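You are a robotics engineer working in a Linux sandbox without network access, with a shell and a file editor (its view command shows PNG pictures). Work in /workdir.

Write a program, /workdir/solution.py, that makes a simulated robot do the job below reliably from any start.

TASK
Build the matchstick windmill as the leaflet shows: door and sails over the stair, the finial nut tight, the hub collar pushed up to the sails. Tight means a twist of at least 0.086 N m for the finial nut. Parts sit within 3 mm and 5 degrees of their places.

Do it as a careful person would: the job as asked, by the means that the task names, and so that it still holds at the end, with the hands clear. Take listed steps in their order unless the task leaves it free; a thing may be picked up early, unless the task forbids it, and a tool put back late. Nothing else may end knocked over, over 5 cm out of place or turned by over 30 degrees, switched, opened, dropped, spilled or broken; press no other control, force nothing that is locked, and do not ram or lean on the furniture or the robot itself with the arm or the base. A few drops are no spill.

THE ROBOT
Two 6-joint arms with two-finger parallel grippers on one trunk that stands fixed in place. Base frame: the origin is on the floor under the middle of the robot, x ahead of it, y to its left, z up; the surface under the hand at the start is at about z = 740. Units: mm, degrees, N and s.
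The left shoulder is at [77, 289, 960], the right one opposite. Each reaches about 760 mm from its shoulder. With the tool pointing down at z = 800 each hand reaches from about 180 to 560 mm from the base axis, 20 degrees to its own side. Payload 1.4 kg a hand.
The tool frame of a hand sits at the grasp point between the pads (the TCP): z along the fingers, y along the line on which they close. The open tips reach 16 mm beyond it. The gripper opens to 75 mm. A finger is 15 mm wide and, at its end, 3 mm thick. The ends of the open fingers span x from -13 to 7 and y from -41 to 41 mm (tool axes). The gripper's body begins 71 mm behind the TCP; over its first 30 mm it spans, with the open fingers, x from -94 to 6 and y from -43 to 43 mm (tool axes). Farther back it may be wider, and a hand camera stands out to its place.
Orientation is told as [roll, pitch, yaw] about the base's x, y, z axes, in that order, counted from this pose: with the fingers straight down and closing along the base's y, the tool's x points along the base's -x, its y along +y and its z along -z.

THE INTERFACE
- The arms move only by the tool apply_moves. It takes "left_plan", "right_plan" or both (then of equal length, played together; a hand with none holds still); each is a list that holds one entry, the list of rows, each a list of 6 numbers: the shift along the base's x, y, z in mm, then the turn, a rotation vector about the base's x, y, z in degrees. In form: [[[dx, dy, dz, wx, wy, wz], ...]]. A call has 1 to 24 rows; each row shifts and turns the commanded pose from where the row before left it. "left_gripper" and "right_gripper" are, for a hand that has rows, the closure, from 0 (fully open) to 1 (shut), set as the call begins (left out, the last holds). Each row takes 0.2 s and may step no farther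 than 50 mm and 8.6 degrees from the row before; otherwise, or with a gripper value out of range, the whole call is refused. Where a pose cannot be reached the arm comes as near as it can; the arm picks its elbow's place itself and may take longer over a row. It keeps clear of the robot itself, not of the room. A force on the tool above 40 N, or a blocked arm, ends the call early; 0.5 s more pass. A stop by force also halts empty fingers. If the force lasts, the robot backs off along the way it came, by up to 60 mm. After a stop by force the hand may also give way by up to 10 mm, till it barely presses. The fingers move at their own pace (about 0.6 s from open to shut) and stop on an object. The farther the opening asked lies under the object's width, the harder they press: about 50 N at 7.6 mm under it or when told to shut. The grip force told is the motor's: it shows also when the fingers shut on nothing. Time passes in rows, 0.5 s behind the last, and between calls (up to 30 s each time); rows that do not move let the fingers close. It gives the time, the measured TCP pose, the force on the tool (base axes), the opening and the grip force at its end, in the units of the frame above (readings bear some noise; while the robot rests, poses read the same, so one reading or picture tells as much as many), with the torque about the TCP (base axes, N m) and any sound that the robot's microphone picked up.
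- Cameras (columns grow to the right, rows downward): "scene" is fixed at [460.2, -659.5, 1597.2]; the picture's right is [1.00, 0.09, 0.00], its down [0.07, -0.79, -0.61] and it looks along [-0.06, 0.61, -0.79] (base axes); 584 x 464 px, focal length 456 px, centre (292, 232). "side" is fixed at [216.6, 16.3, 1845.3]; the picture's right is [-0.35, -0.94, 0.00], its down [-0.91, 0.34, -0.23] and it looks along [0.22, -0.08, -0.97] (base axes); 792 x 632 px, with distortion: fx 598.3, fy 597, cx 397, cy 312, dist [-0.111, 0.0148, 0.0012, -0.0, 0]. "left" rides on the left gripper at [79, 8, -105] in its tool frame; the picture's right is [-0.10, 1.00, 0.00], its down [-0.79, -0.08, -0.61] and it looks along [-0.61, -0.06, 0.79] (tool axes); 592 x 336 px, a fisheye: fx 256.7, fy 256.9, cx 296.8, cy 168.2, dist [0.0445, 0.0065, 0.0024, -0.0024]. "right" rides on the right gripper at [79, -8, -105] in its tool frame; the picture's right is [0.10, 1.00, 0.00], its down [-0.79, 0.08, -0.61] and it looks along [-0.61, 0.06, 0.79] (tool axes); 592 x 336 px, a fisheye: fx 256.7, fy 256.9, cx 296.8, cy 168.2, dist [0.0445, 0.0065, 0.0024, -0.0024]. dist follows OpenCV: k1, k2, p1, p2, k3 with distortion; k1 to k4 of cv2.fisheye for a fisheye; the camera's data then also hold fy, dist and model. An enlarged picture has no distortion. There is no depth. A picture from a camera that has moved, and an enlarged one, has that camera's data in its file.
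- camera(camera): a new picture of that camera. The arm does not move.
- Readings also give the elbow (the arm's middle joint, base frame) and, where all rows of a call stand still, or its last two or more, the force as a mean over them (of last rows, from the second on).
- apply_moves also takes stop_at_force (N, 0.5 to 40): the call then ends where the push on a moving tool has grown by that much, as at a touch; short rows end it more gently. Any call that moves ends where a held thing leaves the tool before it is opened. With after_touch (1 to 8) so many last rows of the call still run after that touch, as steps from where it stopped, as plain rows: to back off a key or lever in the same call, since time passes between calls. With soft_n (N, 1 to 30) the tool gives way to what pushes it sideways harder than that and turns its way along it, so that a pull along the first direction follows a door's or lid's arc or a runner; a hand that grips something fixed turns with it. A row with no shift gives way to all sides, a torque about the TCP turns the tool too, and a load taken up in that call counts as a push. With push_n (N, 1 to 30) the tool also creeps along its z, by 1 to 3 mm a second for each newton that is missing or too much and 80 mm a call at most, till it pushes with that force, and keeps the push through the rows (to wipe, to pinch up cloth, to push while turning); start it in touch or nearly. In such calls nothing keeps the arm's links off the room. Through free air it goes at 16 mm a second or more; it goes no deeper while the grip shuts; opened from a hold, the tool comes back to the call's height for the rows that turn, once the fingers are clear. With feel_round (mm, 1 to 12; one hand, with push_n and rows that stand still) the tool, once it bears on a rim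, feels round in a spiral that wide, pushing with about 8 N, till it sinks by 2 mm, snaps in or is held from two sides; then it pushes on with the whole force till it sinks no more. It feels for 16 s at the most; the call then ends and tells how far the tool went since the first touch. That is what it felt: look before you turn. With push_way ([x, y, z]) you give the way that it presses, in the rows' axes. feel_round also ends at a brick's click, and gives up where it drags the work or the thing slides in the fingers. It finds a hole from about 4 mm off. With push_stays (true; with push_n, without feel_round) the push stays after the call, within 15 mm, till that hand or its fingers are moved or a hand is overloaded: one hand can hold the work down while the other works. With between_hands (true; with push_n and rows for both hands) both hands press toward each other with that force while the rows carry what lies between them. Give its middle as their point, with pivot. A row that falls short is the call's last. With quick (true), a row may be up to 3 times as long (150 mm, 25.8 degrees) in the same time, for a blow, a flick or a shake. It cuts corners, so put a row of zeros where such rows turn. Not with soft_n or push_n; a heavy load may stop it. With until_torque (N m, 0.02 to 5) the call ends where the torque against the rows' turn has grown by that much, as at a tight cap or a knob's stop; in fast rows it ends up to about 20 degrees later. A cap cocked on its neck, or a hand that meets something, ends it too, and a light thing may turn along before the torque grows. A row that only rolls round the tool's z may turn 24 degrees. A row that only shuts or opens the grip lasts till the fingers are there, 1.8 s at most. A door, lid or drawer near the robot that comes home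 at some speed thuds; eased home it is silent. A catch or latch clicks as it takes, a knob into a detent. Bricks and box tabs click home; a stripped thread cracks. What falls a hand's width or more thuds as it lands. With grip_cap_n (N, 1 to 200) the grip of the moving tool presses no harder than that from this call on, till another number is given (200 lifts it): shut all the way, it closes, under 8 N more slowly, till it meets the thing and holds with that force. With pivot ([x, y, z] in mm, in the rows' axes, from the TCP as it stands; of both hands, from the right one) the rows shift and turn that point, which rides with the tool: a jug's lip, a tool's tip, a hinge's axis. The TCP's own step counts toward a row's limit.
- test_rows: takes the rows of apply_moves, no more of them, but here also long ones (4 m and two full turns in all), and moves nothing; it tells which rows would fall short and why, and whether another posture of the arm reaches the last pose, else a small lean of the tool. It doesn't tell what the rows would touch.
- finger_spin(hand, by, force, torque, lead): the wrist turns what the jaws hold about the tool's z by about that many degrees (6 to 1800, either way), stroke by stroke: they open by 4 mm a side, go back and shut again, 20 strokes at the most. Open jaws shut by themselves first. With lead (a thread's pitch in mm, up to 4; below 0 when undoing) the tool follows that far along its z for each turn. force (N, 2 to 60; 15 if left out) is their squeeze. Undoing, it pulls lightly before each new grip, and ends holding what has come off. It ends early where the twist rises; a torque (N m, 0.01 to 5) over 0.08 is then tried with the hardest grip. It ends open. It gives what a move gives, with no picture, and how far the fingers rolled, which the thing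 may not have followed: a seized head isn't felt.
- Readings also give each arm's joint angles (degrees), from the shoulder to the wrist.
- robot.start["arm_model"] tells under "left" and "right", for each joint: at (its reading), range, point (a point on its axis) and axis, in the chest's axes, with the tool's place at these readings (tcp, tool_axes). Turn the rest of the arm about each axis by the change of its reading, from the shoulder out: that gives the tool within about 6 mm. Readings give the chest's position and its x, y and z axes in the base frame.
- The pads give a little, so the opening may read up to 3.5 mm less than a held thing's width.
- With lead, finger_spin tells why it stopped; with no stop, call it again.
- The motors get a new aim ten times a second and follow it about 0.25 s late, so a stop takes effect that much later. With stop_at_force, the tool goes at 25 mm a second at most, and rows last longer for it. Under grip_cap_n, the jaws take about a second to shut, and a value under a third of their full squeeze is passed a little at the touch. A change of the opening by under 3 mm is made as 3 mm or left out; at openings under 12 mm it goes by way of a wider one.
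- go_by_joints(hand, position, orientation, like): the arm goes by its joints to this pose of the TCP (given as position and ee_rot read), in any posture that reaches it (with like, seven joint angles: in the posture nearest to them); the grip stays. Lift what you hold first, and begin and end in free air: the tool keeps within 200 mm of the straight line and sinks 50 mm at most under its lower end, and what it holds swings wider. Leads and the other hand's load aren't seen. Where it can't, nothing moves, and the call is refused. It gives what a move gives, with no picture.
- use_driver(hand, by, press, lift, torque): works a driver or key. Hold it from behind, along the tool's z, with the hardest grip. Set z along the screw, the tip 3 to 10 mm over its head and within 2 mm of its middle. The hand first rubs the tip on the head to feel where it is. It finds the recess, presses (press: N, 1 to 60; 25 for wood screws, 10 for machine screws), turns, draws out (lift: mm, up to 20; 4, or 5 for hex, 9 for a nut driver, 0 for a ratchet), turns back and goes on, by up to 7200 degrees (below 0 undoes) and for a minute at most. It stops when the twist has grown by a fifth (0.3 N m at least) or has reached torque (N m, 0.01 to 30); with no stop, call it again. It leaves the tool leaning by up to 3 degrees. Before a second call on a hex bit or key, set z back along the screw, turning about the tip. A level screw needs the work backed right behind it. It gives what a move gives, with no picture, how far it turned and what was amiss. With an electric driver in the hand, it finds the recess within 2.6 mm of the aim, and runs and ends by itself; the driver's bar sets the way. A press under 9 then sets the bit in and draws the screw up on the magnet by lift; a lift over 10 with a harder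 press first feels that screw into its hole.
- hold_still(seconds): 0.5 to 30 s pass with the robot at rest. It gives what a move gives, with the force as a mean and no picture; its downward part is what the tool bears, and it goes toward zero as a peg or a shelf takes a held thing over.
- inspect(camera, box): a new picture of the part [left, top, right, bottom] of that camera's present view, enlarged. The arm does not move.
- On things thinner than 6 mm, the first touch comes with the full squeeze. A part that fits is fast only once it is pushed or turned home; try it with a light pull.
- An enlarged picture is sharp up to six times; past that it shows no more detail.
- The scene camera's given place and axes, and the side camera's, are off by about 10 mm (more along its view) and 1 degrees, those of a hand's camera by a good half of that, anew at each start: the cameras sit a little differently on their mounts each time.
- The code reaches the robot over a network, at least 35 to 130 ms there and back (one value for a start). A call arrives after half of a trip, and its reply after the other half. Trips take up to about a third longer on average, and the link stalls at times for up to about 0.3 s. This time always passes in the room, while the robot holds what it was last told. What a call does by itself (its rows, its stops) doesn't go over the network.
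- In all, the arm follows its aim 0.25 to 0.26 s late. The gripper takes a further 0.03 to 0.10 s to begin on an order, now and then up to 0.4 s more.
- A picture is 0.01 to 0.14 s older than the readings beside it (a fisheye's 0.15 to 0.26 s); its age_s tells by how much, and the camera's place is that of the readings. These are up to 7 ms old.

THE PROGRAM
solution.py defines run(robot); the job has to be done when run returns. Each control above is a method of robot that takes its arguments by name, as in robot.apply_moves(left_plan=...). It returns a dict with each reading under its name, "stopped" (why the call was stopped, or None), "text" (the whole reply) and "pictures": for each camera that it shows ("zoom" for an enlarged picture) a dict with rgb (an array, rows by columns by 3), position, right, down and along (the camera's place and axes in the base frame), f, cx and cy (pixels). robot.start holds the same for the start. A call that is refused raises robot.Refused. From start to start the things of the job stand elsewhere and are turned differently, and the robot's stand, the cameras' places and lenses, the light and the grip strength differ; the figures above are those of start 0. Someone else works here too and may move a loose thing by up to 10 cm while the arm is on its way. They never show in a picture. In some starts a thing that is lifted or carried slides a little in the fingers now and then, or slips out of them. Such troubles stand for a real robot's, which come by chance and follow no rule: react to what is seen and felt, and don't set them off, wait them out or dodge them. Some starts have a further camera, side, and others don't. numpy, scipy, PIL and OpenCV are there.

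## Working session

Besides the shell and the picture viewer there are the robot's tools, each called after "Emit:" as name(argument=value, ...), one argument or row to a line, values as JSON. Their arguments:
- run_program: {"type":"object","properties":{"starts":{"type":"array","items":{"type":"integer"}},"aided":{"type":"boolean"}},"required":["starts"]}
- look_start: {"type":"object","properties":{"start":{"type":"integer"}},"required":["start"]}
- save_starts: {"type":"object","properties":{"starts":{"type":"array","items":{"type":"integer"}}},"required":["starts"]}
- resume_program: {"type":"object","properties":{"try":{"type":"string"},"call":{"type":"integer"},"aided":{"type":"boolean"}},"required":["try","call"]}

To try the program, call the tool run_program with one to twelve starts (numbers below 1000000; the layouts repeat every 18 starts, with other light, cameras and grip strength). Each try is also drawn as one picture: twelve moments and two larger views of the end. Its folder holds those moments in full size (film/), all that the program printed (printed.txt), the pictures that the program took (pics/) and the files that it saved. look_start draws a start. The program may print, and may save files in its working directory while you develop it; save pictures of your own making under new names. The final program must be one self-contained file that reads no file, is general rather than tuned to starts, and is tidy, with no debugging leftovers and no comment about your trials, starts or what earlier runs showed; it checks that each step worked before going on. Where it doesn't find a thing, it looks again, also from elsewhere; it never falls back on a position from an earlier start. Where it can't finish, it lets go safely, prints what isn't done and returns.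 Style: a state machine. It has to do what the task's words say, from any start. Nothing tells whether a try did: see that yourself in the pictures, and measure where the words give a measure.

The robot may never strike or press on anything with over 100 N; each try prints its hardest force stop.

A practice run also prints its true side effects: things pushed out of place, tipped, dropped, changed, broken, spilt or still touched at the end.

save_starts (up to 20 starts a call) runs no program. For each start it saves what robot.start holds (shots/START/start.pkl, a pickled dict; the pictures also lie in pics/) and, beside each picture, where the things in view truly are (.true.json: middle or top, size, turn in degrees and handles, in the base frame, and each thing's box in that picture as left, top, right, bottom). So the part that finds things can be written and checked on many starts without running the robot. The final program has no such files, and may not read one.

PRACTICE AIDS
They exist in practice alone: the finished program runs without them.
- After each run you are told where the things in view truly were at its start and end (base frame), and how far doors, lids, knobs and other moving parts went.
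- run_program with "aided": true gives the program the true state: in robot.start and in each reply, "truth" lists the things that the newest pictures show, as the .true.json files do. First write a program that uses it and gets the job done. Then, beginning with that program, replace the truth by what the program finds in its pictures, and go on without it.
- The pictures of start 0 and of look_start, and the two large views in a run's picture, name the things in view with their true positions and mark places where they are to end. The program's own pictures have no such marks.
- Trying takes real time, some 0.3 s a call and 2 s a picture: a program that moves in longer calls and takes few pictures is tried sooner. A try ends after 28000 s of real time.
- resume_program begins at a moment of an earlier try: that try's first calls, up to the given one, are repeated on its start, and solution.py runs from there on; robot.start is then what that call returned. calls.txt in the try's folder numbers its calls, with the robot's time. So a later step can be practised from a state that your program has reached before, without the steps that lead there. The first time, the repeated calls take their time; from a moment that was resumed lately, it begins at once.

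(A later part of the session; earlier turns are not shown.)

Emit:
run_program(
  starts=[20,21,26,28,32,35],
)

```text
start 20: the program ran to its end; ended at 678 s after 435 calls; force stops 0; side effects: none; picture: runs/039_start20/film.png
truly, at the start (base frame, mm): door tier middle [506.0, 104.0, 772.0], turned 84.0 degrees; wide tier middle [346.0, 259.0, 772.0], turned -177.0 degrees; mill gallery middle [335.0, 486.0, 766.0], turned 75.0 degrees; medium tier middle [246.0, 42.0, 772.0], turned 73.0 degrees; narrow tier middle [228.0, 516.0, 768.0], turned 51.0 degrees; door stair middle [273.0, 356.0, 758.0], turned 97.0 degrees; mill head middle [210.0, -70.0, 778.0], turned 155.0 degrees; mill roof middle [464.0, -168.0, 763.0], turned -134.0 degrees; tail vane middle [443.0, -285.0, 778.0], turned -90.0 degrees; wind shaft middle [300.0, -60.0, 760.0], turned -90.0 degrees; sail arm middle [378.0, -171.0, 764.0], turned -56.0 degrees; sail arm middle [274.0, -195.0, 818.0], turned 5.0 degrees; hub collar middle [274.0, -290.0, 763.0], turned -90.0 degrees; finial nut middle [312.0, -169.0, 761.0], turned 15.0 degrees; mill ground middle [389.0, 80.0, 763.0], turned -90.0 degrees; windmill kit board middle [374.0, 80.0, 759.0], turned -90.0 degrees
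truly, at the end (base frame, mm): door tier middle [399.0, 81.0, 784.0], turned -90.0 degrees; wide tier middle [398.0, 81.0, 814.0], turned 89.0 degrees; mill gallery middle [398.0, 81.0, 838.0], turned -2.0 degrees; medium tier middle [398.0, 81.0, 862.0], turned 86.0 degrees; narrow tier middle [398.0, 81.0, 892.0], turned -6.0 degrees; door stair middle [351.0, 81.0, 770.0], turned -90.0 degrees; mill head middle [405.0, 80.0, 931.0], turned -96.0 degrees; mill roof middle [398.0, 81.0, 939.0], turned -93.0 degrees; tail vane middle [443.0, -285.0, 778.0], turned -90.0 degrees; wind shaft middle [300.0, -60.0, 760.0], turned -90.0 degrees; sail arm middle [378.0, -171.0, 764.0], turned -56.0 degrees; sail arm middle [274.0, -195.0, 818.0], turned 168.0 degrees; hub collar middle [274.0, -290.0, 763.0], turned -90.0 degrees; finial nut middle [398.0, 81.0, 968.0], turned 169.0 degrees; mill ground middle [389.0, 80.0, 763.0], turned -90.0 degrees; windmill kit board middle [374.0, 80.0, 759.0], turned -90.0 degrees
setback: the finial nut is not where it was
    balls = np.vstack([balls, carried])
    return _nx.concatenate(arrs, 0, dtype=dtype, casting=casting)
           ~~~~~~~~~~~~~~~^^^^^^^^^^^^^^^^^^^^^^^^^^^^^^^^^^^^^^^
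ValueError: all the input array dimensions except for the concatenation axis must match exactly, but along dimension 1, the array at index 0 has size 4 and the array at index 1 has size 2

calls 435 682s

start 21: the program ran to its end; ended at 1360 s after 708 calls; force stops 0; side effects: none; picture: runs/039_start21/film.png
truly, at the start (base frame, mm): door tier middle [480.0, 299.0, 772.0], turned 127.0 degrees; wide tier middle [256.0, 157.0, 772.0], turned 103.0 degrees; mill gallery middle [472.0, 484.0, 766.0], turned 152.0 degrees; medium tier middle [203.0, 431.0, 767.0], turned 104.0 degrees; narrow tier middle [278.0, 563.0, 772.0], turned -3.0 degrees; door stair middle [377.0, 392.0, 758.0], turned -152.0 degrees; mill head middle [343.0, -298.0, 760.0], turned -98.0 degrees; mill roof middle [452.0, -254.0, 759.0], turned 63.0 degrees; tail vane middle [443.0, -185.0, 778.0], turned -90.0 degrees; wind shaft middle [300.0, 40.0, 760.0], turned -90.0 degrees; sail arm middle [565.0, -173.0, 743.0], turned -101.0 degrees; sail arm middle [274.0, -95.0, 818.0], turned -165.0 degrees; hub collar middle [274.0, -190.0, 763.0], turned -90.0 degrees; finial nut middle [520.0, 175.0, 761.0], turned 123.0 degrees; mill ground middle [389.0, 180.0, 763.0], turned -90.0 degrees; windmill kit board middle [374.0, 180.0, 759.0], turned -90.0 degrees
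truly, at the end (base frame, mm): door tier middle [399.0, 181.0, 784.0], turned -90.0 degrees; wide tier middle [399.0, 181.0, 814.0], turned 89.0 degrees; mill gallery middle [399.0, 181.0, 838.0], turned -93.0 degrees; medium tier middle [399.0, 181.0, 862.0], turned 175.0 degrees; narrow tier middle [399.0, 181.0, 892.0], turned -98.0 degrees; door stair middle [351.0, 181.0, 770.0], turned -90.0 degrees; mill head middle [406.0, 180.0, 931.0], turned -101.0 degrees; mill roof middle [399.0, 181.0, 939.0], turned 79.0 degrees; tail vane middle [444.0, -185.0, 778.0], turned -90.0 degrees; wind shaft middle [300.0, 40.0, 760.0], turned -90.0 degrees; sail arm middle [565.0, -173.0, 743.0], turned -101.0 degrees; sail arm middle [274.0, -95.0, 818.0], turned 174.0 degrees; hub collar middle [274.0, -190.0, 763.0], turned -90.0 degrees; finial nut middle [399.0, 181.0, 968.0], turned 121.0 degrees; mill ground middle [389.0, 180.0, 763.0], turned -90.0 degrees; windmill kit board middle [374.0, 180.0, 759.0], turned -90.0 degrees
setback: the stair is not where it was
setback: the head is not where it was
setback: the head is not where it was
    balls = np.vstack([balls, carried])
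    return _nx.concatenate(arrs, 0, dtype=dtype, casting=casting)
           ~~~~~~~~~~~~~~~^^^^^^^^^^^^^^^^^^^^^^^^^^^^^^^^^^^^^^^
ValueError: all the input array dimensions except for the concatenation axis must match exactly, but along dimension 1, the array at index 0 has size 4 and the array at index 1 has size 2

calls 708 1253s

start 26: the program ran to its end; ended at 793 s after 582 calls; force stops 0; side effects: mill finial is still touched; picture: runs/039_start26/film.png
truly, at the start (base frame, mm): door tier middle [338.0, 213.0, 772.0], turned 113.0 degrees; wide tier middle [442.0, 317.0, 772.0], turned -55.0 degrees; mill gallery middle [448.0, 430.0, 766.0], turned 123.0 degrees; medium tier middle [351.0, 120.0, 772.0], turned 105.0 degrees; narrow tier middle [521.0, 237.0, 772.0], turned 30.0 degrees; door stair middle [357.0, 336.0, 758.0], turned 143.0 degrees; mill head middle [621.0, -282.0, 781.0], turned 69.0 degrees; mill roof middle [510.0, -335.0, 763.0], turned 17.0 degrees; tail vane middle [543.0, -285.0, 778.0], turned -90.0 degrees; wind shaft middle [401.0, -60.0, 760.0], turned -90.0 degrees; sail arm middle [337.0, -5.0, 764.0], turned 104.0 degrees; sail arm middle [374.0, -195.0, 818.0], turned 17.0 degrees; hub collar middle [374.0, -290.0, 763.0], turned -90.0 degrees; finial nut middle [401.0, -329.0, 761.0], turned 139.0 degrees; windmill kit board middle [474.0, 80.0, 759.0], turned -90.0 degrees; mill ground middle [489.0, 80.0, 763.0], turned -90.0 degrees
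truly, at the end (base frame, mm): door tier middle [499.0, 81.0, 784.0], turned -91.0 degrees; wide tier middle [499.0, 81.0, 814.0], turned -92.0 degrees; mill gallery middle [499.0, 81.0, 838.0], turned 176.0 degrees; medium tier middle [499.0, 81.0, 862.0], turned 84.0 degrees; narrow tier middle [499.0, 81.0, 892.0], turned 81.0 degrees; door stair middle [451.0, 81.0, 770.0], turned -90.0 degrees; mill head middle [507.0, 79.0, 931.0], turned -102.0 degrees; mill roof middle [500.0, 81.0, 939.0], turned -12.0 degrees; tail vane middle [543.0, -286.0, 778.0], turned -91.0 degrees; wind shaft middle [401.0, -60.0, 760.0], turned -90.0 degrees; sail arm middle [337.0, -5.0, 764.0], turned 104.0 degrees; sail arm middle [374.0, -195.0, 818.0], turned 174.0 degrees; hub collar middle [374.0, -290.0, 763.0], turned -90.0 degrees; finial nut middle [500.0, 81.0, 968.0], turned -144.0 degrees; mill ground middle [489.0, 80.0, 763.0], turned -90.0 degrees; windmill kit board middle [474.0, 80.0, 759.0], turned -90.0 degrees
setback: the door tier does not go home
setback: the door tier does not go home
setback: the door tier does not go home
setback: the door tier does not go home
setback: the right arm fell short
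setback: the right arm fell short
stopped at recover finial nut
calls 582 969s

start 28: the program ran to its end; ended at 1911 s after 899 calls; force stops 0; side effects: none; picture: runs/039_start28/film.png
truly, at the start (base frame, mm): door tier middle [453.0, 319.0, 772.0], turned -107.0 degrees; wide tier middle [573.0, 540.0, 772.0], turned -151.0 degrees; mill gallery middle [604.0, 445.0, 766.0], turned -90.0 degrees; medium tier middle [353.0, 209.0, 767.0], turned 79.0 degrees; narrow tier middle [518.0, 429.0, 772.0], turned -63.0 degrees; door stair middle [363.0, 483.0, 754.0], turned 100.0 degrees; mill head middle [684.0, -163.0, 779.0], turned 111.0 degrees; mill roof middle [486.0, -251.0, 760.0], turned 162.0 degrees; tail vane middle [593.0, -185.0, 778.0], turned -90.0 degrees; wind shaft middle [450.0, 40.0, 760.0], turned -90.0 degrees; sail arm middle [609.0, -43.0, 764.0], turned 108.0 degrees; sail arm middle [424.0, -95.0, 818.0], turned -167.0 degrees; hub collar middle [424.0, -190.0, 763.0], turned -90.0 degrees; finial nut middle [399.0, 115.0, 761.0], turned -33.0 degrees; rubbing cork middle [369.0, -382.0, 771.0], turned -90.0 degrees; wax tin middle [369.0, -462.0, 760.0], turned -90.0 degrees
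truly, at the end (base frame, mm): door tier middle [549.0, 180.0, 784.0], turned -91.0 degrees; wide tier middle [549.0, 180.0, 814.0], turned 176.0 degrees; mill gallery middle [549.0, 180.0, 838.0], turned -96.0 degrees; medium tier middle [549.0, 180.0, 862.0], turned 172.0 degrees; narrow tier middle [549.0, 180.0, 892.0], turned -100.0 degrees; door stair middle [501.0, 181.0, 770.0], turned -90.0 degrees; mill head middle [556.0, 179.0, 931.0], turned -102.0 degrees; mill roof middle [549.0, 180.0, 939.0], turned 168.0 degrees; tail vane middle [593.0, -185.0, 778.0], turned -90.0 degrees; wind shaft middle [451.0, 40.0, 760.0], turned -90.0 degrees; sail arm middle [609.0, -43.0, 764.0], turned 108.0 degrees; sail arm middle [424.0, -95.0, 818.0], turned 173.0 degrees; hub collar middle [424.0, -190.0, 763.0], turned -90.0 degrees; finial nut middle [549.0, 180.0, 968.0], turned 175.0 degrees; beech block middle [634.0, -395.0, 754.0], turned -90.0 degrees; stain bottle middle [514.0, -382.0, 778.0], turned -90.0 degrees
setback: the door tier lies otherwise than was thought
setback: the finial nut is not where it was
setback: the finial nut is not to be found
setback: the finial nut is not to be found
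setback: the finial nut is not to be found
setback: the finial nut is not where it was
stopped at recover finial nut
calls 899 1529s

start 32: the program ran to its end; ended at 728 s after 474 calls; force stops 0; side effects: none; picture: runs/039_start32/film.png
truly, at the start (base frame, mm): door tier middle [487.0, 297.0, 772.0], turned 38.0 degrees; wide tier middle [315.0, 620.0, 768.0], turned 30.0 degrees; mill gallery middle [435.0, 492.0, 766.0], turned 45.0 degrees; medium tier middle [254.0, 295.0, 772.0], turned 148.0 degrees; narrow tier middle [322.0, 449.0, 772.0], turned 103.0 degrees; door stair middle [333.0, 283.0, 758.0], turned 55.0 degrees; mill head middle [391.0, -124.0, 781.0], turned 171.0 degrees; mill roof middle [533.0, -105.0, 760.0], turned 150.0 degrees; tail vane middle [443.0, -185.0, 778.0], turned -90.0 degrees; wind shaft middle [300.0, 40.0, 760.0], turned -90.0 degrees; sail arm middle [217.0, -138.0, 752.0], turned -87.0 degrees; sail arm middle [274.0, -95.0, 818.0], turned -176.0 degrees; hub collar middle [274.0, -190.0, 763.0], turned -90.0 degrees; finial nut middle [495.0, 186.0, 761.0], turned 15.0 degrees; mill ground middle [389.0, 180.0, 763.0], turned -90.0 degrees; windmill kit board middle [374.0, 180.0, 759.0], turned -90.0 degrees
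truly, at the end (base frame, mm): door tier middle [398.0, 180.0, 784.0], turned -90.0 degrees; wide tier middle [398.0, 180.0, 814.0], turned -91.0 degrees; mill gallery middle [398.0, 179.0, 838.0], turned -1.0 degrees; medium tier middle [398.0, 179.0, 862.0], turned -4.0 degrees; narrow tier middle [398.0, 179.0, 892.0], turned -6.0 degrees; door stair middle [351.0, 180.0, 770.0], turned -91.0 degrees; mill head middle [405.0, 178.0, 931.0], turned -99.0 degrees; mill roof middle [397.0, 179.0, 939.0], turned 172.0 degrees; tail vane middle [444.0, -185.0, 778.0], turned -90.0 degrees; wind shaft middle [300.0, 40.0, 760.0], turned -90.0 degrees; sail arm middle [217.0, -138.0, 752.0], turned -87.0 degrees; sail arm middle [274.0, -95.0, 818.0], turned 174.0 degrees; hub collar middle [274.0, -190.0, 763.0], turned -90.0 degrees; finial nut middle [398.0, 179.0, 968.0], turned 164.0 degrees; mill ground middle [389.0, 180.0, 763.0], turned -90.0 degrees; windmill kit board middle [374.0, 180.0, 759.0], turned -90.0 degrees
setback: the door tier is not seen in the hand
setback: the left arm was stopped: stopped in row 6 (left hand): the held thing left the tool; the commanded pose is now the measured one
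setback: the roof is not seen in the hand
setback: the right arm fell short
setback: the finial nut and its seat are not seen well
    balls = np.vstack([balls, carried])
    return _nx.concatenate(arrs, 0, dtype=dtype, casting=casting)
           ~~~~~~~~~~~~~~~^^^^^^^^^^^^^^^^^^^^^^^^^^^^^^^^^^^^^^^
ValueError: all the input array dimensions except for the concatenation axis must match exactly, but along dimension 1, the array at index 0 has size 4 and the array at index 1 has size 2

calls 474 783s

start 35: the program ran to its end; ended at 750 s after 504 calls; force stops 0; side effects: mill finial is still touched; picture: runs/039_start35/film.png
truly, at the start (base frame, mm): door tier middle [329.0, -15.0, 772.0], turned 131.0 degrees; wide tier middle [479.0, 442.0, 772.0], turned -174.0 degrees; mill gallery middle [573.0, 173.0, 766.0], turned -76.0 degrees; medium tier middle [494.0, 306.0, 772.0], turned -15.0 degrees; narrow tier middle [392.0, 283.0, 772.0], turned 114.0 degrees; door stair middle [441.0, 167.0, 758.0], turned -169.0 degrees; mill head middle [514.0, -277.0, 781.0], turned -102.0 degrees; mill roof middle [515.0, -140.0, 763.0], turned 64.0 degrees; tail vane middle [543.0, -335.0, 778.0], turned -90.0 degrees; wind shaft middle [401.0, -110.0, 760.0], turned -90.0 degrees; sail arm middle [647.0, -222.0, 743.0], turned 95.0 degrees; sail arm middle [374.0, -245.0, 818.0], turned 79.0 degrees; hub collar middle [374.0, -340.0, 763.0], turned -90.0 degrees; finial nut middle [473.0, -342.0, 761.0], turned -85.0 degrees; rubbing cork middle [319.0, -532.0, 771.0], turned -90.0 degrees; burnisher middle [389.0, -532.0, 779.0], turned -90.0 degrees
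truly, at the end (base frame, mm): door tier middle [498.0, 30.0, 784.0], turned -90.0 degrees; wide tier middle [498.0, 31.0, 814.0], turned 180.0 degrees; mill gallery middle [499.0, 31.0, 838.0], turned -90.0 degrees; medium tier middle [499.0, 31.0, 862.0], turned -2.0 degrees; narrow tier middle [499.0, 31.0, 892.0], turned -5.0 degrees; door stair middle [451.0, 30.0, 770.0], turned -90.0 degrees; mill head middle [506.0, 30.0, 931.0], turned -97.0 degrees; mill roof middle [499.0, 31.0, 939.0], turned 83.0 degrees; tail vane middle [544.0, -335.0, 778.0], turned -90.0 degrees; wind shaft middle [401.0, -110.0, 760.0], turned -90.0 degrees; sail arm middle [647.0, -222.0, 743.0], turned 95.0 degrees; sail arm middle [374.0, -245.0, 818.0], turned 179.0 degrees; hub collar middle [374.0, -340.0, 763.0], turned -90.0 degrees; finial nut middle [498.0, 32.0, 968.0], turned 178.0 degrees; mill ground middle [489.0, 30.0, 763.0], turned -90.0 degrees; windmill kit board middle [474.0, 30.0, 759.0], turned -90.0 degrees
setback: the stair is not seen in the hand
setback: the stair is not seen in the hand
setback: the stair is not seen in the hand
setback: the stair is not seen in the hand
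setback: the stair is not seen in the hand
setback: the right arm fell short
stopped at recover finial nut
calls 504 754s
```

```bash
cd /workdir; wc -l src/*.py dev/exp.py; ls runs | tail -12
```

```text
   109 src/a_geometry.py
   175 src/b_arm.py
   137 src/c_shapes.py
   116 src/d_kit.py
   354 src/e_vision.py
    98 src/f_space.py
   217 src/g_hand.py
   356 src/h_scene.py
   222 src/i_parts.py
   212 src/j_plan.py
   355 src/k_find.py
   184 src/l_work.py
   172 src/m_screw.py
   162 src/n_job.py
   121 dev/exp.py
  2990 total
036_start17
037_start0
037_start1
037_start13
037_start8
038_start8
039_start20
039_start21
039_start26
039_start28
039_start32
039_start35
```

```bash
cd /workdir; cat src/n_job.py; cat dev/exp.py
```

```text
from m_screw import *

# ----------------------------------------------------------------------------
# The job, as a state machine: each state does one step and gives the next state
# ----------------------------------------------------------------------------

SETBACKS_ALLOWED = 9    # for each part


class Job:
    def __init__(self, robot):
        self.scene = Scene(robot)
        self.parts = self.scene.parts = make_parts(self.scene.ground)
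        self.finder = Finder(self.scene)
        self.worker = Screwer(self.scene, self.finder)
        named = {part.name: part for part in self.parts}
        self.roof, self.nut = named["roof"], named["finial nut"]
        self.tower = self.parts[self.parts.index(named["door tier"]):self.parts.index(self.roof)]
        self.part, self.move, self.shunned = None, None, []
        self.done, self.setbacks = set(), collections.Counter()

    def run(self, state=None):
        state = state or self.choose
        while state:
            note('state', self, state)  #dev
            try:
                state = state()
            except (Trouble, self.scene.robot.Refused) as trouble:
                print(f"setback: {trouble}")
                note('trouble', trouble)  #dev
                self.setbacks[self.part] += 1
                if state == self.give_up:
                    break
                state = self.recover if self.setbacks[self.part] <= SETBACKS_ALLOWED else self.give_up
        self.report()

    def choose(self):
        """Picks the first step that is not done."""
        for hand in self.scene.hands:
            if hand.load:
                return self.plan
        for step in ("calibrate", "survey"):
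            if step not in self.done:
                return getattr(self, step)
        for part in self.parts:
            if part is not self.part:
                self.shunned = [] if not part.built else self.shunned
            if not part.built:
                self.part = part
                return self.locate
            for step in ("tighten", "straighten") if part is self.nut else ():
                if step not in self.done:
                    return getattr(self, step)
        return self.inspect

    def calibrate(self):
        for hand in self.scene.hands:
            if len(hand.model.sightings) < 3:
                self.scene.calibrate(hand)
            self.scene.park(hand)
        self.done.add("calibrate")
        return self.choose

    def survey(self):
        self.finder.survey()
        for part in self.parts:
            if part.pose is None:
                with contextlib.suppress(NotFound):
                    self.finder.search(part, swings=[40 * DEG])
        self.scene.keep_out = [self.scene.surroundings]
        self.done.add("survey")
        return self.choose

    def locate(self):
        if self.part.pose is None:
            self.finder.search(self.part)
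        self.finder.examine(self.part)
        return self.plan

    def plan(self):
        planner = Planner(self.scene, self.part, self.shunned)
        self.move = planner.to_seat()
        note('plan', planner, self.move)  #dev
        if not self.move.hand.load:
            return self.take
        return self.present if self.move.final else self.set_down

    def take(self):
        self.worker.take(self.part, self.move)
        return self.plan

    def set_down(self):
        self.worker.set_down(self.move)
        return self.plan

    def present(self):
        hand = self.move.hand
        meant = self.worker.present(self.move)
        mm, degrees = self.part.apart(meant, hand.load.pose)
        return self.join if mm < 3 and degrees < 8 else self.plan

    def join(self):
        hand, part = self.move.hand, self.part
        self.worker.enter(hand)
        if part is self.nut:
            self.worker.start_thread(hand)
        else:
            self.worker.push_home(hand)
        self.worker.let_go(hand, self.move.leave_opening)
        return self.check_seat

    def check_seat(self):
        part = self.part
        short = self.worker.check_seat(self.move.hand, part)
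        if short > (part.gate - 1.5 if part is self.nut else 1.5):
            raise Trouble(f"the {part.name} is {short:.1f} mm short of its seat")
        part.built = True
        return self.choose

    def tighten(self):
        self.worker.screw_down(self.nut)
        self.done.add("tighten")
        return self.choose

    def straighten(self):
        self.worker.straighten(self.tower, self.roof)
        self.done.add("straighten")
        return self.choose

    def inspect(self):
        self.worker.face_mill()
        self.worker.survey_mill(self.scene.hands)
        self.done.add("inspect")
        return self.finish

    def recover(self):
        """Gets the hands clear after a setback."""
        if self.move:
            self.shunned.append((self.move.hand, self.move.grasp))
        for hand in self.scene.hands:
            self.worker.get_clear(hand)
        return self.choose

    def give_up(self):
        for hand in self.scene.hands:
            self.worker.get_clear(hand)
            if hand.load:
                self.worker.set_down(Planner(self.scene, hand.load.part).to_mat())
        return self.finish

    def finish(self):
        for hand in self.scene.hands:
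            self.scene.park(hand)

    def report(self):
        undone = [f"the {part.name} is not on" for part in self.parts if not part.built]
        undone += ["the finial nut is not tight"] * ("tighten" not in self.done)
        print("not done: " + "; ".join(undone) if undone else "the windmill is built")


def run(robot):
    Job(robot).run()
import sys,os,pickle,time,re,builtins,traceback; sys.path[:0]=['/workdir/src','/workdir/dev']
from n_job import *
import truth as TR
np.set_printoptions(precision=1, suppress=True, linewidth=170)
def fmt(g): return '[%.1f %.1f %.1f|%.1f %.1f %.1f]'%(*g[:3],*(g[3:]/DEG))
KNOWN=re.compile(r'^(t:|left_|right_|chest |(left|right) joints allow)')
class G: offline=False; rec=None; log=None; job=None; t0=time.time(); stop=None; pics=True; last=None; ev=[]
def w(*a):
    if G.log is None: G.log=open('log.txt','w',buffering=1) if '/runs/' in os.getcwd() else sys.stdout
    print(G.rec.n if G.rec else '',*a,file=G.log)
class Rec:
    def __init__(s,robot,n=0): s.robot=robot; s.n=n; s.start=robot.start; s.Refused=robot.Refused; G.rec=s
    def __getattr__(s,name):
        f=getattr(s.robot,name)
        def call(**k):
            r=f(**k); s.n+=1; s.last=r
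            if not G.offline:
                os.makedirs('r',exist_ok=True); d=dict(r); d['pictures']={c:dict(p,rgb=cv2.imencode('.png',np.asarray(p['rgb']),[16,1])[1]) for c,p in r.get('pictures',{}).items()}
                pickle.dump((name,k,d),open('r/%04d.pkl'%s.n,'wb'))
                if name=='apply_moves':
                    h='left' if 'left_plan' in k else 'right'; F=np.array(r[h+'_ft_force'])
                    if norm(F)>14: w('  <force>',h,F)
            x=[l for l in r['text'].split('\n') if l.strip() and not KNOWN.match(l)]
            if name not in('inspect','camera') and (x or r['stopped']): w('  <%s> %s'%(name,' '.join(x)[:170]))
            return r
        return call
def overlay(view,bodies,others,name):
    if not G.pics or not G.rec: return
    im=view.rgb.copy(); e=Edges(view,bodies,list(others)+view.screens)
    for u in view.project(e.points): cv2.circle(im,tuple((u*8).round().astype(int)),5,(0,255,255),-1,cv2.LINE_AA,3)
    o='/workdir/tmp/o' if G.offline else 'o'; os.makedirs(o,exist_ok=True); cv2.imwrite(o+'/%04d_%s.jpg'%(G.rec.n,name),im[::-1,::-1,::-1],[1,80])
def cams(V): return 'cam '+' '.join('%.2f/%d'%(v.fit.share,v.fit.count) for v in V)
class Done(Exception): pass
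def save(job,tag):
    S=job.scene; P=job.parts
    H=[{k:v for k,v in h.__dict__.items() if k not in('robot','load','lens','reply')} for h in S.hands]
    L=[h.load and (P.index(h.load.part),h.load.grasp,h.load.pose) for h in S.hands]
    R=[{k:v for k,v in h.reply.items() if k!='pictures'} for h in S.hands]; m=job.move
    d=dict(H=H,L=L,R=R,lens=[h.lens for h in S.hands],board=S.board.pose,ground=S.ground.pose,P=[(p.pose,p.built,p.in_holder,p.last_place) for p in P],done=job.done,n=G.rec.n,part=job.part and P.index(job.part),
           move=m and (S.hands.index(m.hand),m.grasp,(m.pick_opening,m.leave_opening),m.source,m.target,m.final))
    os.makedirs('ck',exist_ok=True)
    if not os.path.exists('ck/lens.pkl'): pickle.dump(d['lens'],open('ck/lens.pkl','wb'))
    del d['lens']; pickle.dump(d,open('ck/%04d_%s.pkl'%(G.rec.n,tag),'wb'))
class Fake:
    Refused=KeyError
    def __init__(s): s.start=pickle.load(open('/workdir/shots/0/start.pkl','rb'))
def load(run,n,robot=None):
    import glob; f=sorted(glob.glob(f'/workdir/runs/{run}/ck/{n:04d}_*.pkl'),key=os.path.getmtime)[0]; d=pickle.load(open(f,'rb')); lens=pickle.load(open(f'/workdir/runs/{run}/ck/lens.pkl','rb'))
    job=Job(Fake()); S=job.scene; P=job.parts; rec=robot and Rec(robot,d['n']); S.robot=rec or S.robot; G.job=job
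    for h,x,l,r,le in zip(S.hands,d['H'],d['L'],d['R'],lens):
        h.__dict__.update(x); h.robot=rec; h.reply=r; h.lens=le; h.load=l and Load(P[l[0]],l[1],l[2])
    S.set_board(d['board']); S.ground.pose=d['ground']; job.done=d['done']; job.part=None if d['part'] is None else P[d['part']]
    if 'survey' in job.done: S.keep_out=[S.surroundings]
    for p,x in zip(P,d['P']): p.pose,p.built,p.in_holder,p.last_place=x
    m=d['move']; job.move=m and Move(S.hands[m[0]],*m[1:])
    return job,getattr(job,f.split('_')[-1][:-4].replace('-','_'))
def note(kind,*a):
    S=G.job and G.job.scene
    if kind=='state':
        job,st=a; G.job=job; n=st.__name__
        if n!='choose':
            w('==',n,job.part.name if job.part else '','%.0fs'%(time.time()-G.t0)); G.last=n
            if G.rec and not G.offline: save(job,n.replace('_','-'))
        if G.stop and G.stop(job,n): raise Done
    elif kind=='trouble':
        tb=traceback.extract_tb(a[0].__traceback__); w('!!',a[0],'<'.join(t.name for t in tb[::-1][:5])); G.ev.append('%d %s: %s'%(G.rec.n,G.last,str(a[0])[:70]))
    elif kind=='seen':
        p,s=a; w(' seen',p.name,(p.centre-S.board.pose[:3,3]) if S else '','up',p.pose[2,:3].round(2).tolist(),'s%.2f c%.1f lead %.1f n%d'%(s.share,s.colour,s.lead,len(s.evidence)))
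        if S: overlay(s.evidence[0].view,[p],S.bodies([p]),'seen_'+p.name[:4])
    elif kind=='confirm':
        p,s=a; w(' confirm',fmt(gap(p.pose,s.pose)),'s%.2f c%.1f'%(s.share,s.colour),cams([s.evidence[0].view])); overlay(s.evidence[0].view,[Body(p.shape,s.pose)],S.bodies([p]),'confirm_'+p.name[:4])
    elif kind=='load':
        p,s,at,n=a; w(' load',fmt(gap(at,s.pose)),'s%.2f c%.1f n%d'%(s.share,s.colour,n),cams([e.view for e in s.evidence]))
        for k,e in enumerate(s.evidence): overlay(e.view,[Body(p.shape,s.pose)],S.bodies([p]),'load%d_'%k+p.name[:4])
    elif kind=='joint':
        p,at,(f,g),V=a; w(' joint own',fmt(gap(at,f.pose)),'%.2f'%f.share,'par',fmt(gap(p.parent.pose,g.pose)),'%.2f'%g.share,cams(V))
        for k,v in enumerate(V): overlay(v,[Body(p.shape,f.pose),Body(p.parent.shape,g.pose)],S.standing([p,p.parent]),'joint%d_'%k+p.name[:4])
    elif kind=='mill':
        B,F,V=a; w(' mill',' '.join('%s %.1f/%.1f(%.1f)'%(p.name[:3],norm(apply(p.place(),p.shape.centre)-apply(f.pose,p.shape.centre)),p.apart(p.place(),f.pose)[1],f.share) for p,f in zip(B,F)),cams(V))
        for k,v in enumerate(V): overlay(v,[Body(p.shape,f.pose) for p,f in zip(B,F)],S.standing(B),'mill%d'%k)
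    elif kind=='plan':
        pl,m=a; T=m.target@m.grasp.tool; w(' plan',''.join('LR'[h] for _,h,_ in pl.legs),'cost %.1f'%pl.cost,'w',m.grasp.width,'open',m.pick_opening,m.leave_opening,'lean %.0f'%(np.arccos(-T[2,2])/DEG),'q',(m.hand.model.joints(T)/DEG).round())
    elif kind=='bymill': a[0].expected and w(' bymill %.2f/%d'%(a[0].share,a[0].count),fmt(a[1]))
    elif kind=='missed': w(' missed',fmt(a[0]))
    elif kind=='push': w(' push %.1f rocked'%a[0],fmt(a[1]),a[2])
    elif kind=='seat': w(' seat %.1f aside %.1f abs'%a[1:],fmt(gap(a[0].place(),a[0].pose)))
    else: w(' '+kind,*[round(float(x),1) if isinstance(x,(float,np.floating)) else x for x in a])
builtins.note=note
def start_no(): return int(re.search(r'start(\d+)',os.getcwd()).group(1))
def seed(S,i):
    T=TR.things(i); B=TR.board_of(T); Q=TR.poses(T,B,S.parts); off=S.board.pose@inv(shift(*B,752))
    for p in S.parts: p.pose=off@Q[p.name] if p.name in Q else None
def drive(robot,resume=None,stop=None,before=None):
    G.stop=stop
    try:
        if resume: job,state=load(*resume,robot)
        else: job=Job(Rec(robot)); state=None
        G.job=job
        if before: state=before(job) or state
        job.run(state)
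    except Done: print('stopped at',G.last,job.part and job.part.name)
    except Exception: t=traceback.format_exc(); w(t); print(''.join(t.splitlines(True)[-5:]))
    print('calls',G.rec.n,'%.0fs'%(time.time()-G.t0))
class Replay:
    Refused=KeyError
    def __init__(s,run,n): s.run=run; s.n=n; s.start=None
    def __getattr__(s,name):
        def call(**k):
            s.n+=1; f=f'/workdir/runs/{s.run}/r/{s.n:04d}.pkl'
            if not os.path.exists(f) or s.n>G.until: raise Done
            nm,kk,d=pickle.load(open(f,'rb'))
            if nm!=name: print('diverged at',s.n,nm,name); raise Done
            for p in d['pictures'].values(): p['rgb']=cv2.imdecode(p['rgb'],1)
            return d
        return call
def replay(run,n,until=1e9,state=None,stop=None):
    """runs the job offline from checkpoint n on the recorded replies"""
    G.offline=True; G.until=until; G.stop=stop; job,st=load(run,n,Replay(run,n))
    try: job.run(getattr(job,state) if state else st)
    except Done: pass
    return job
```

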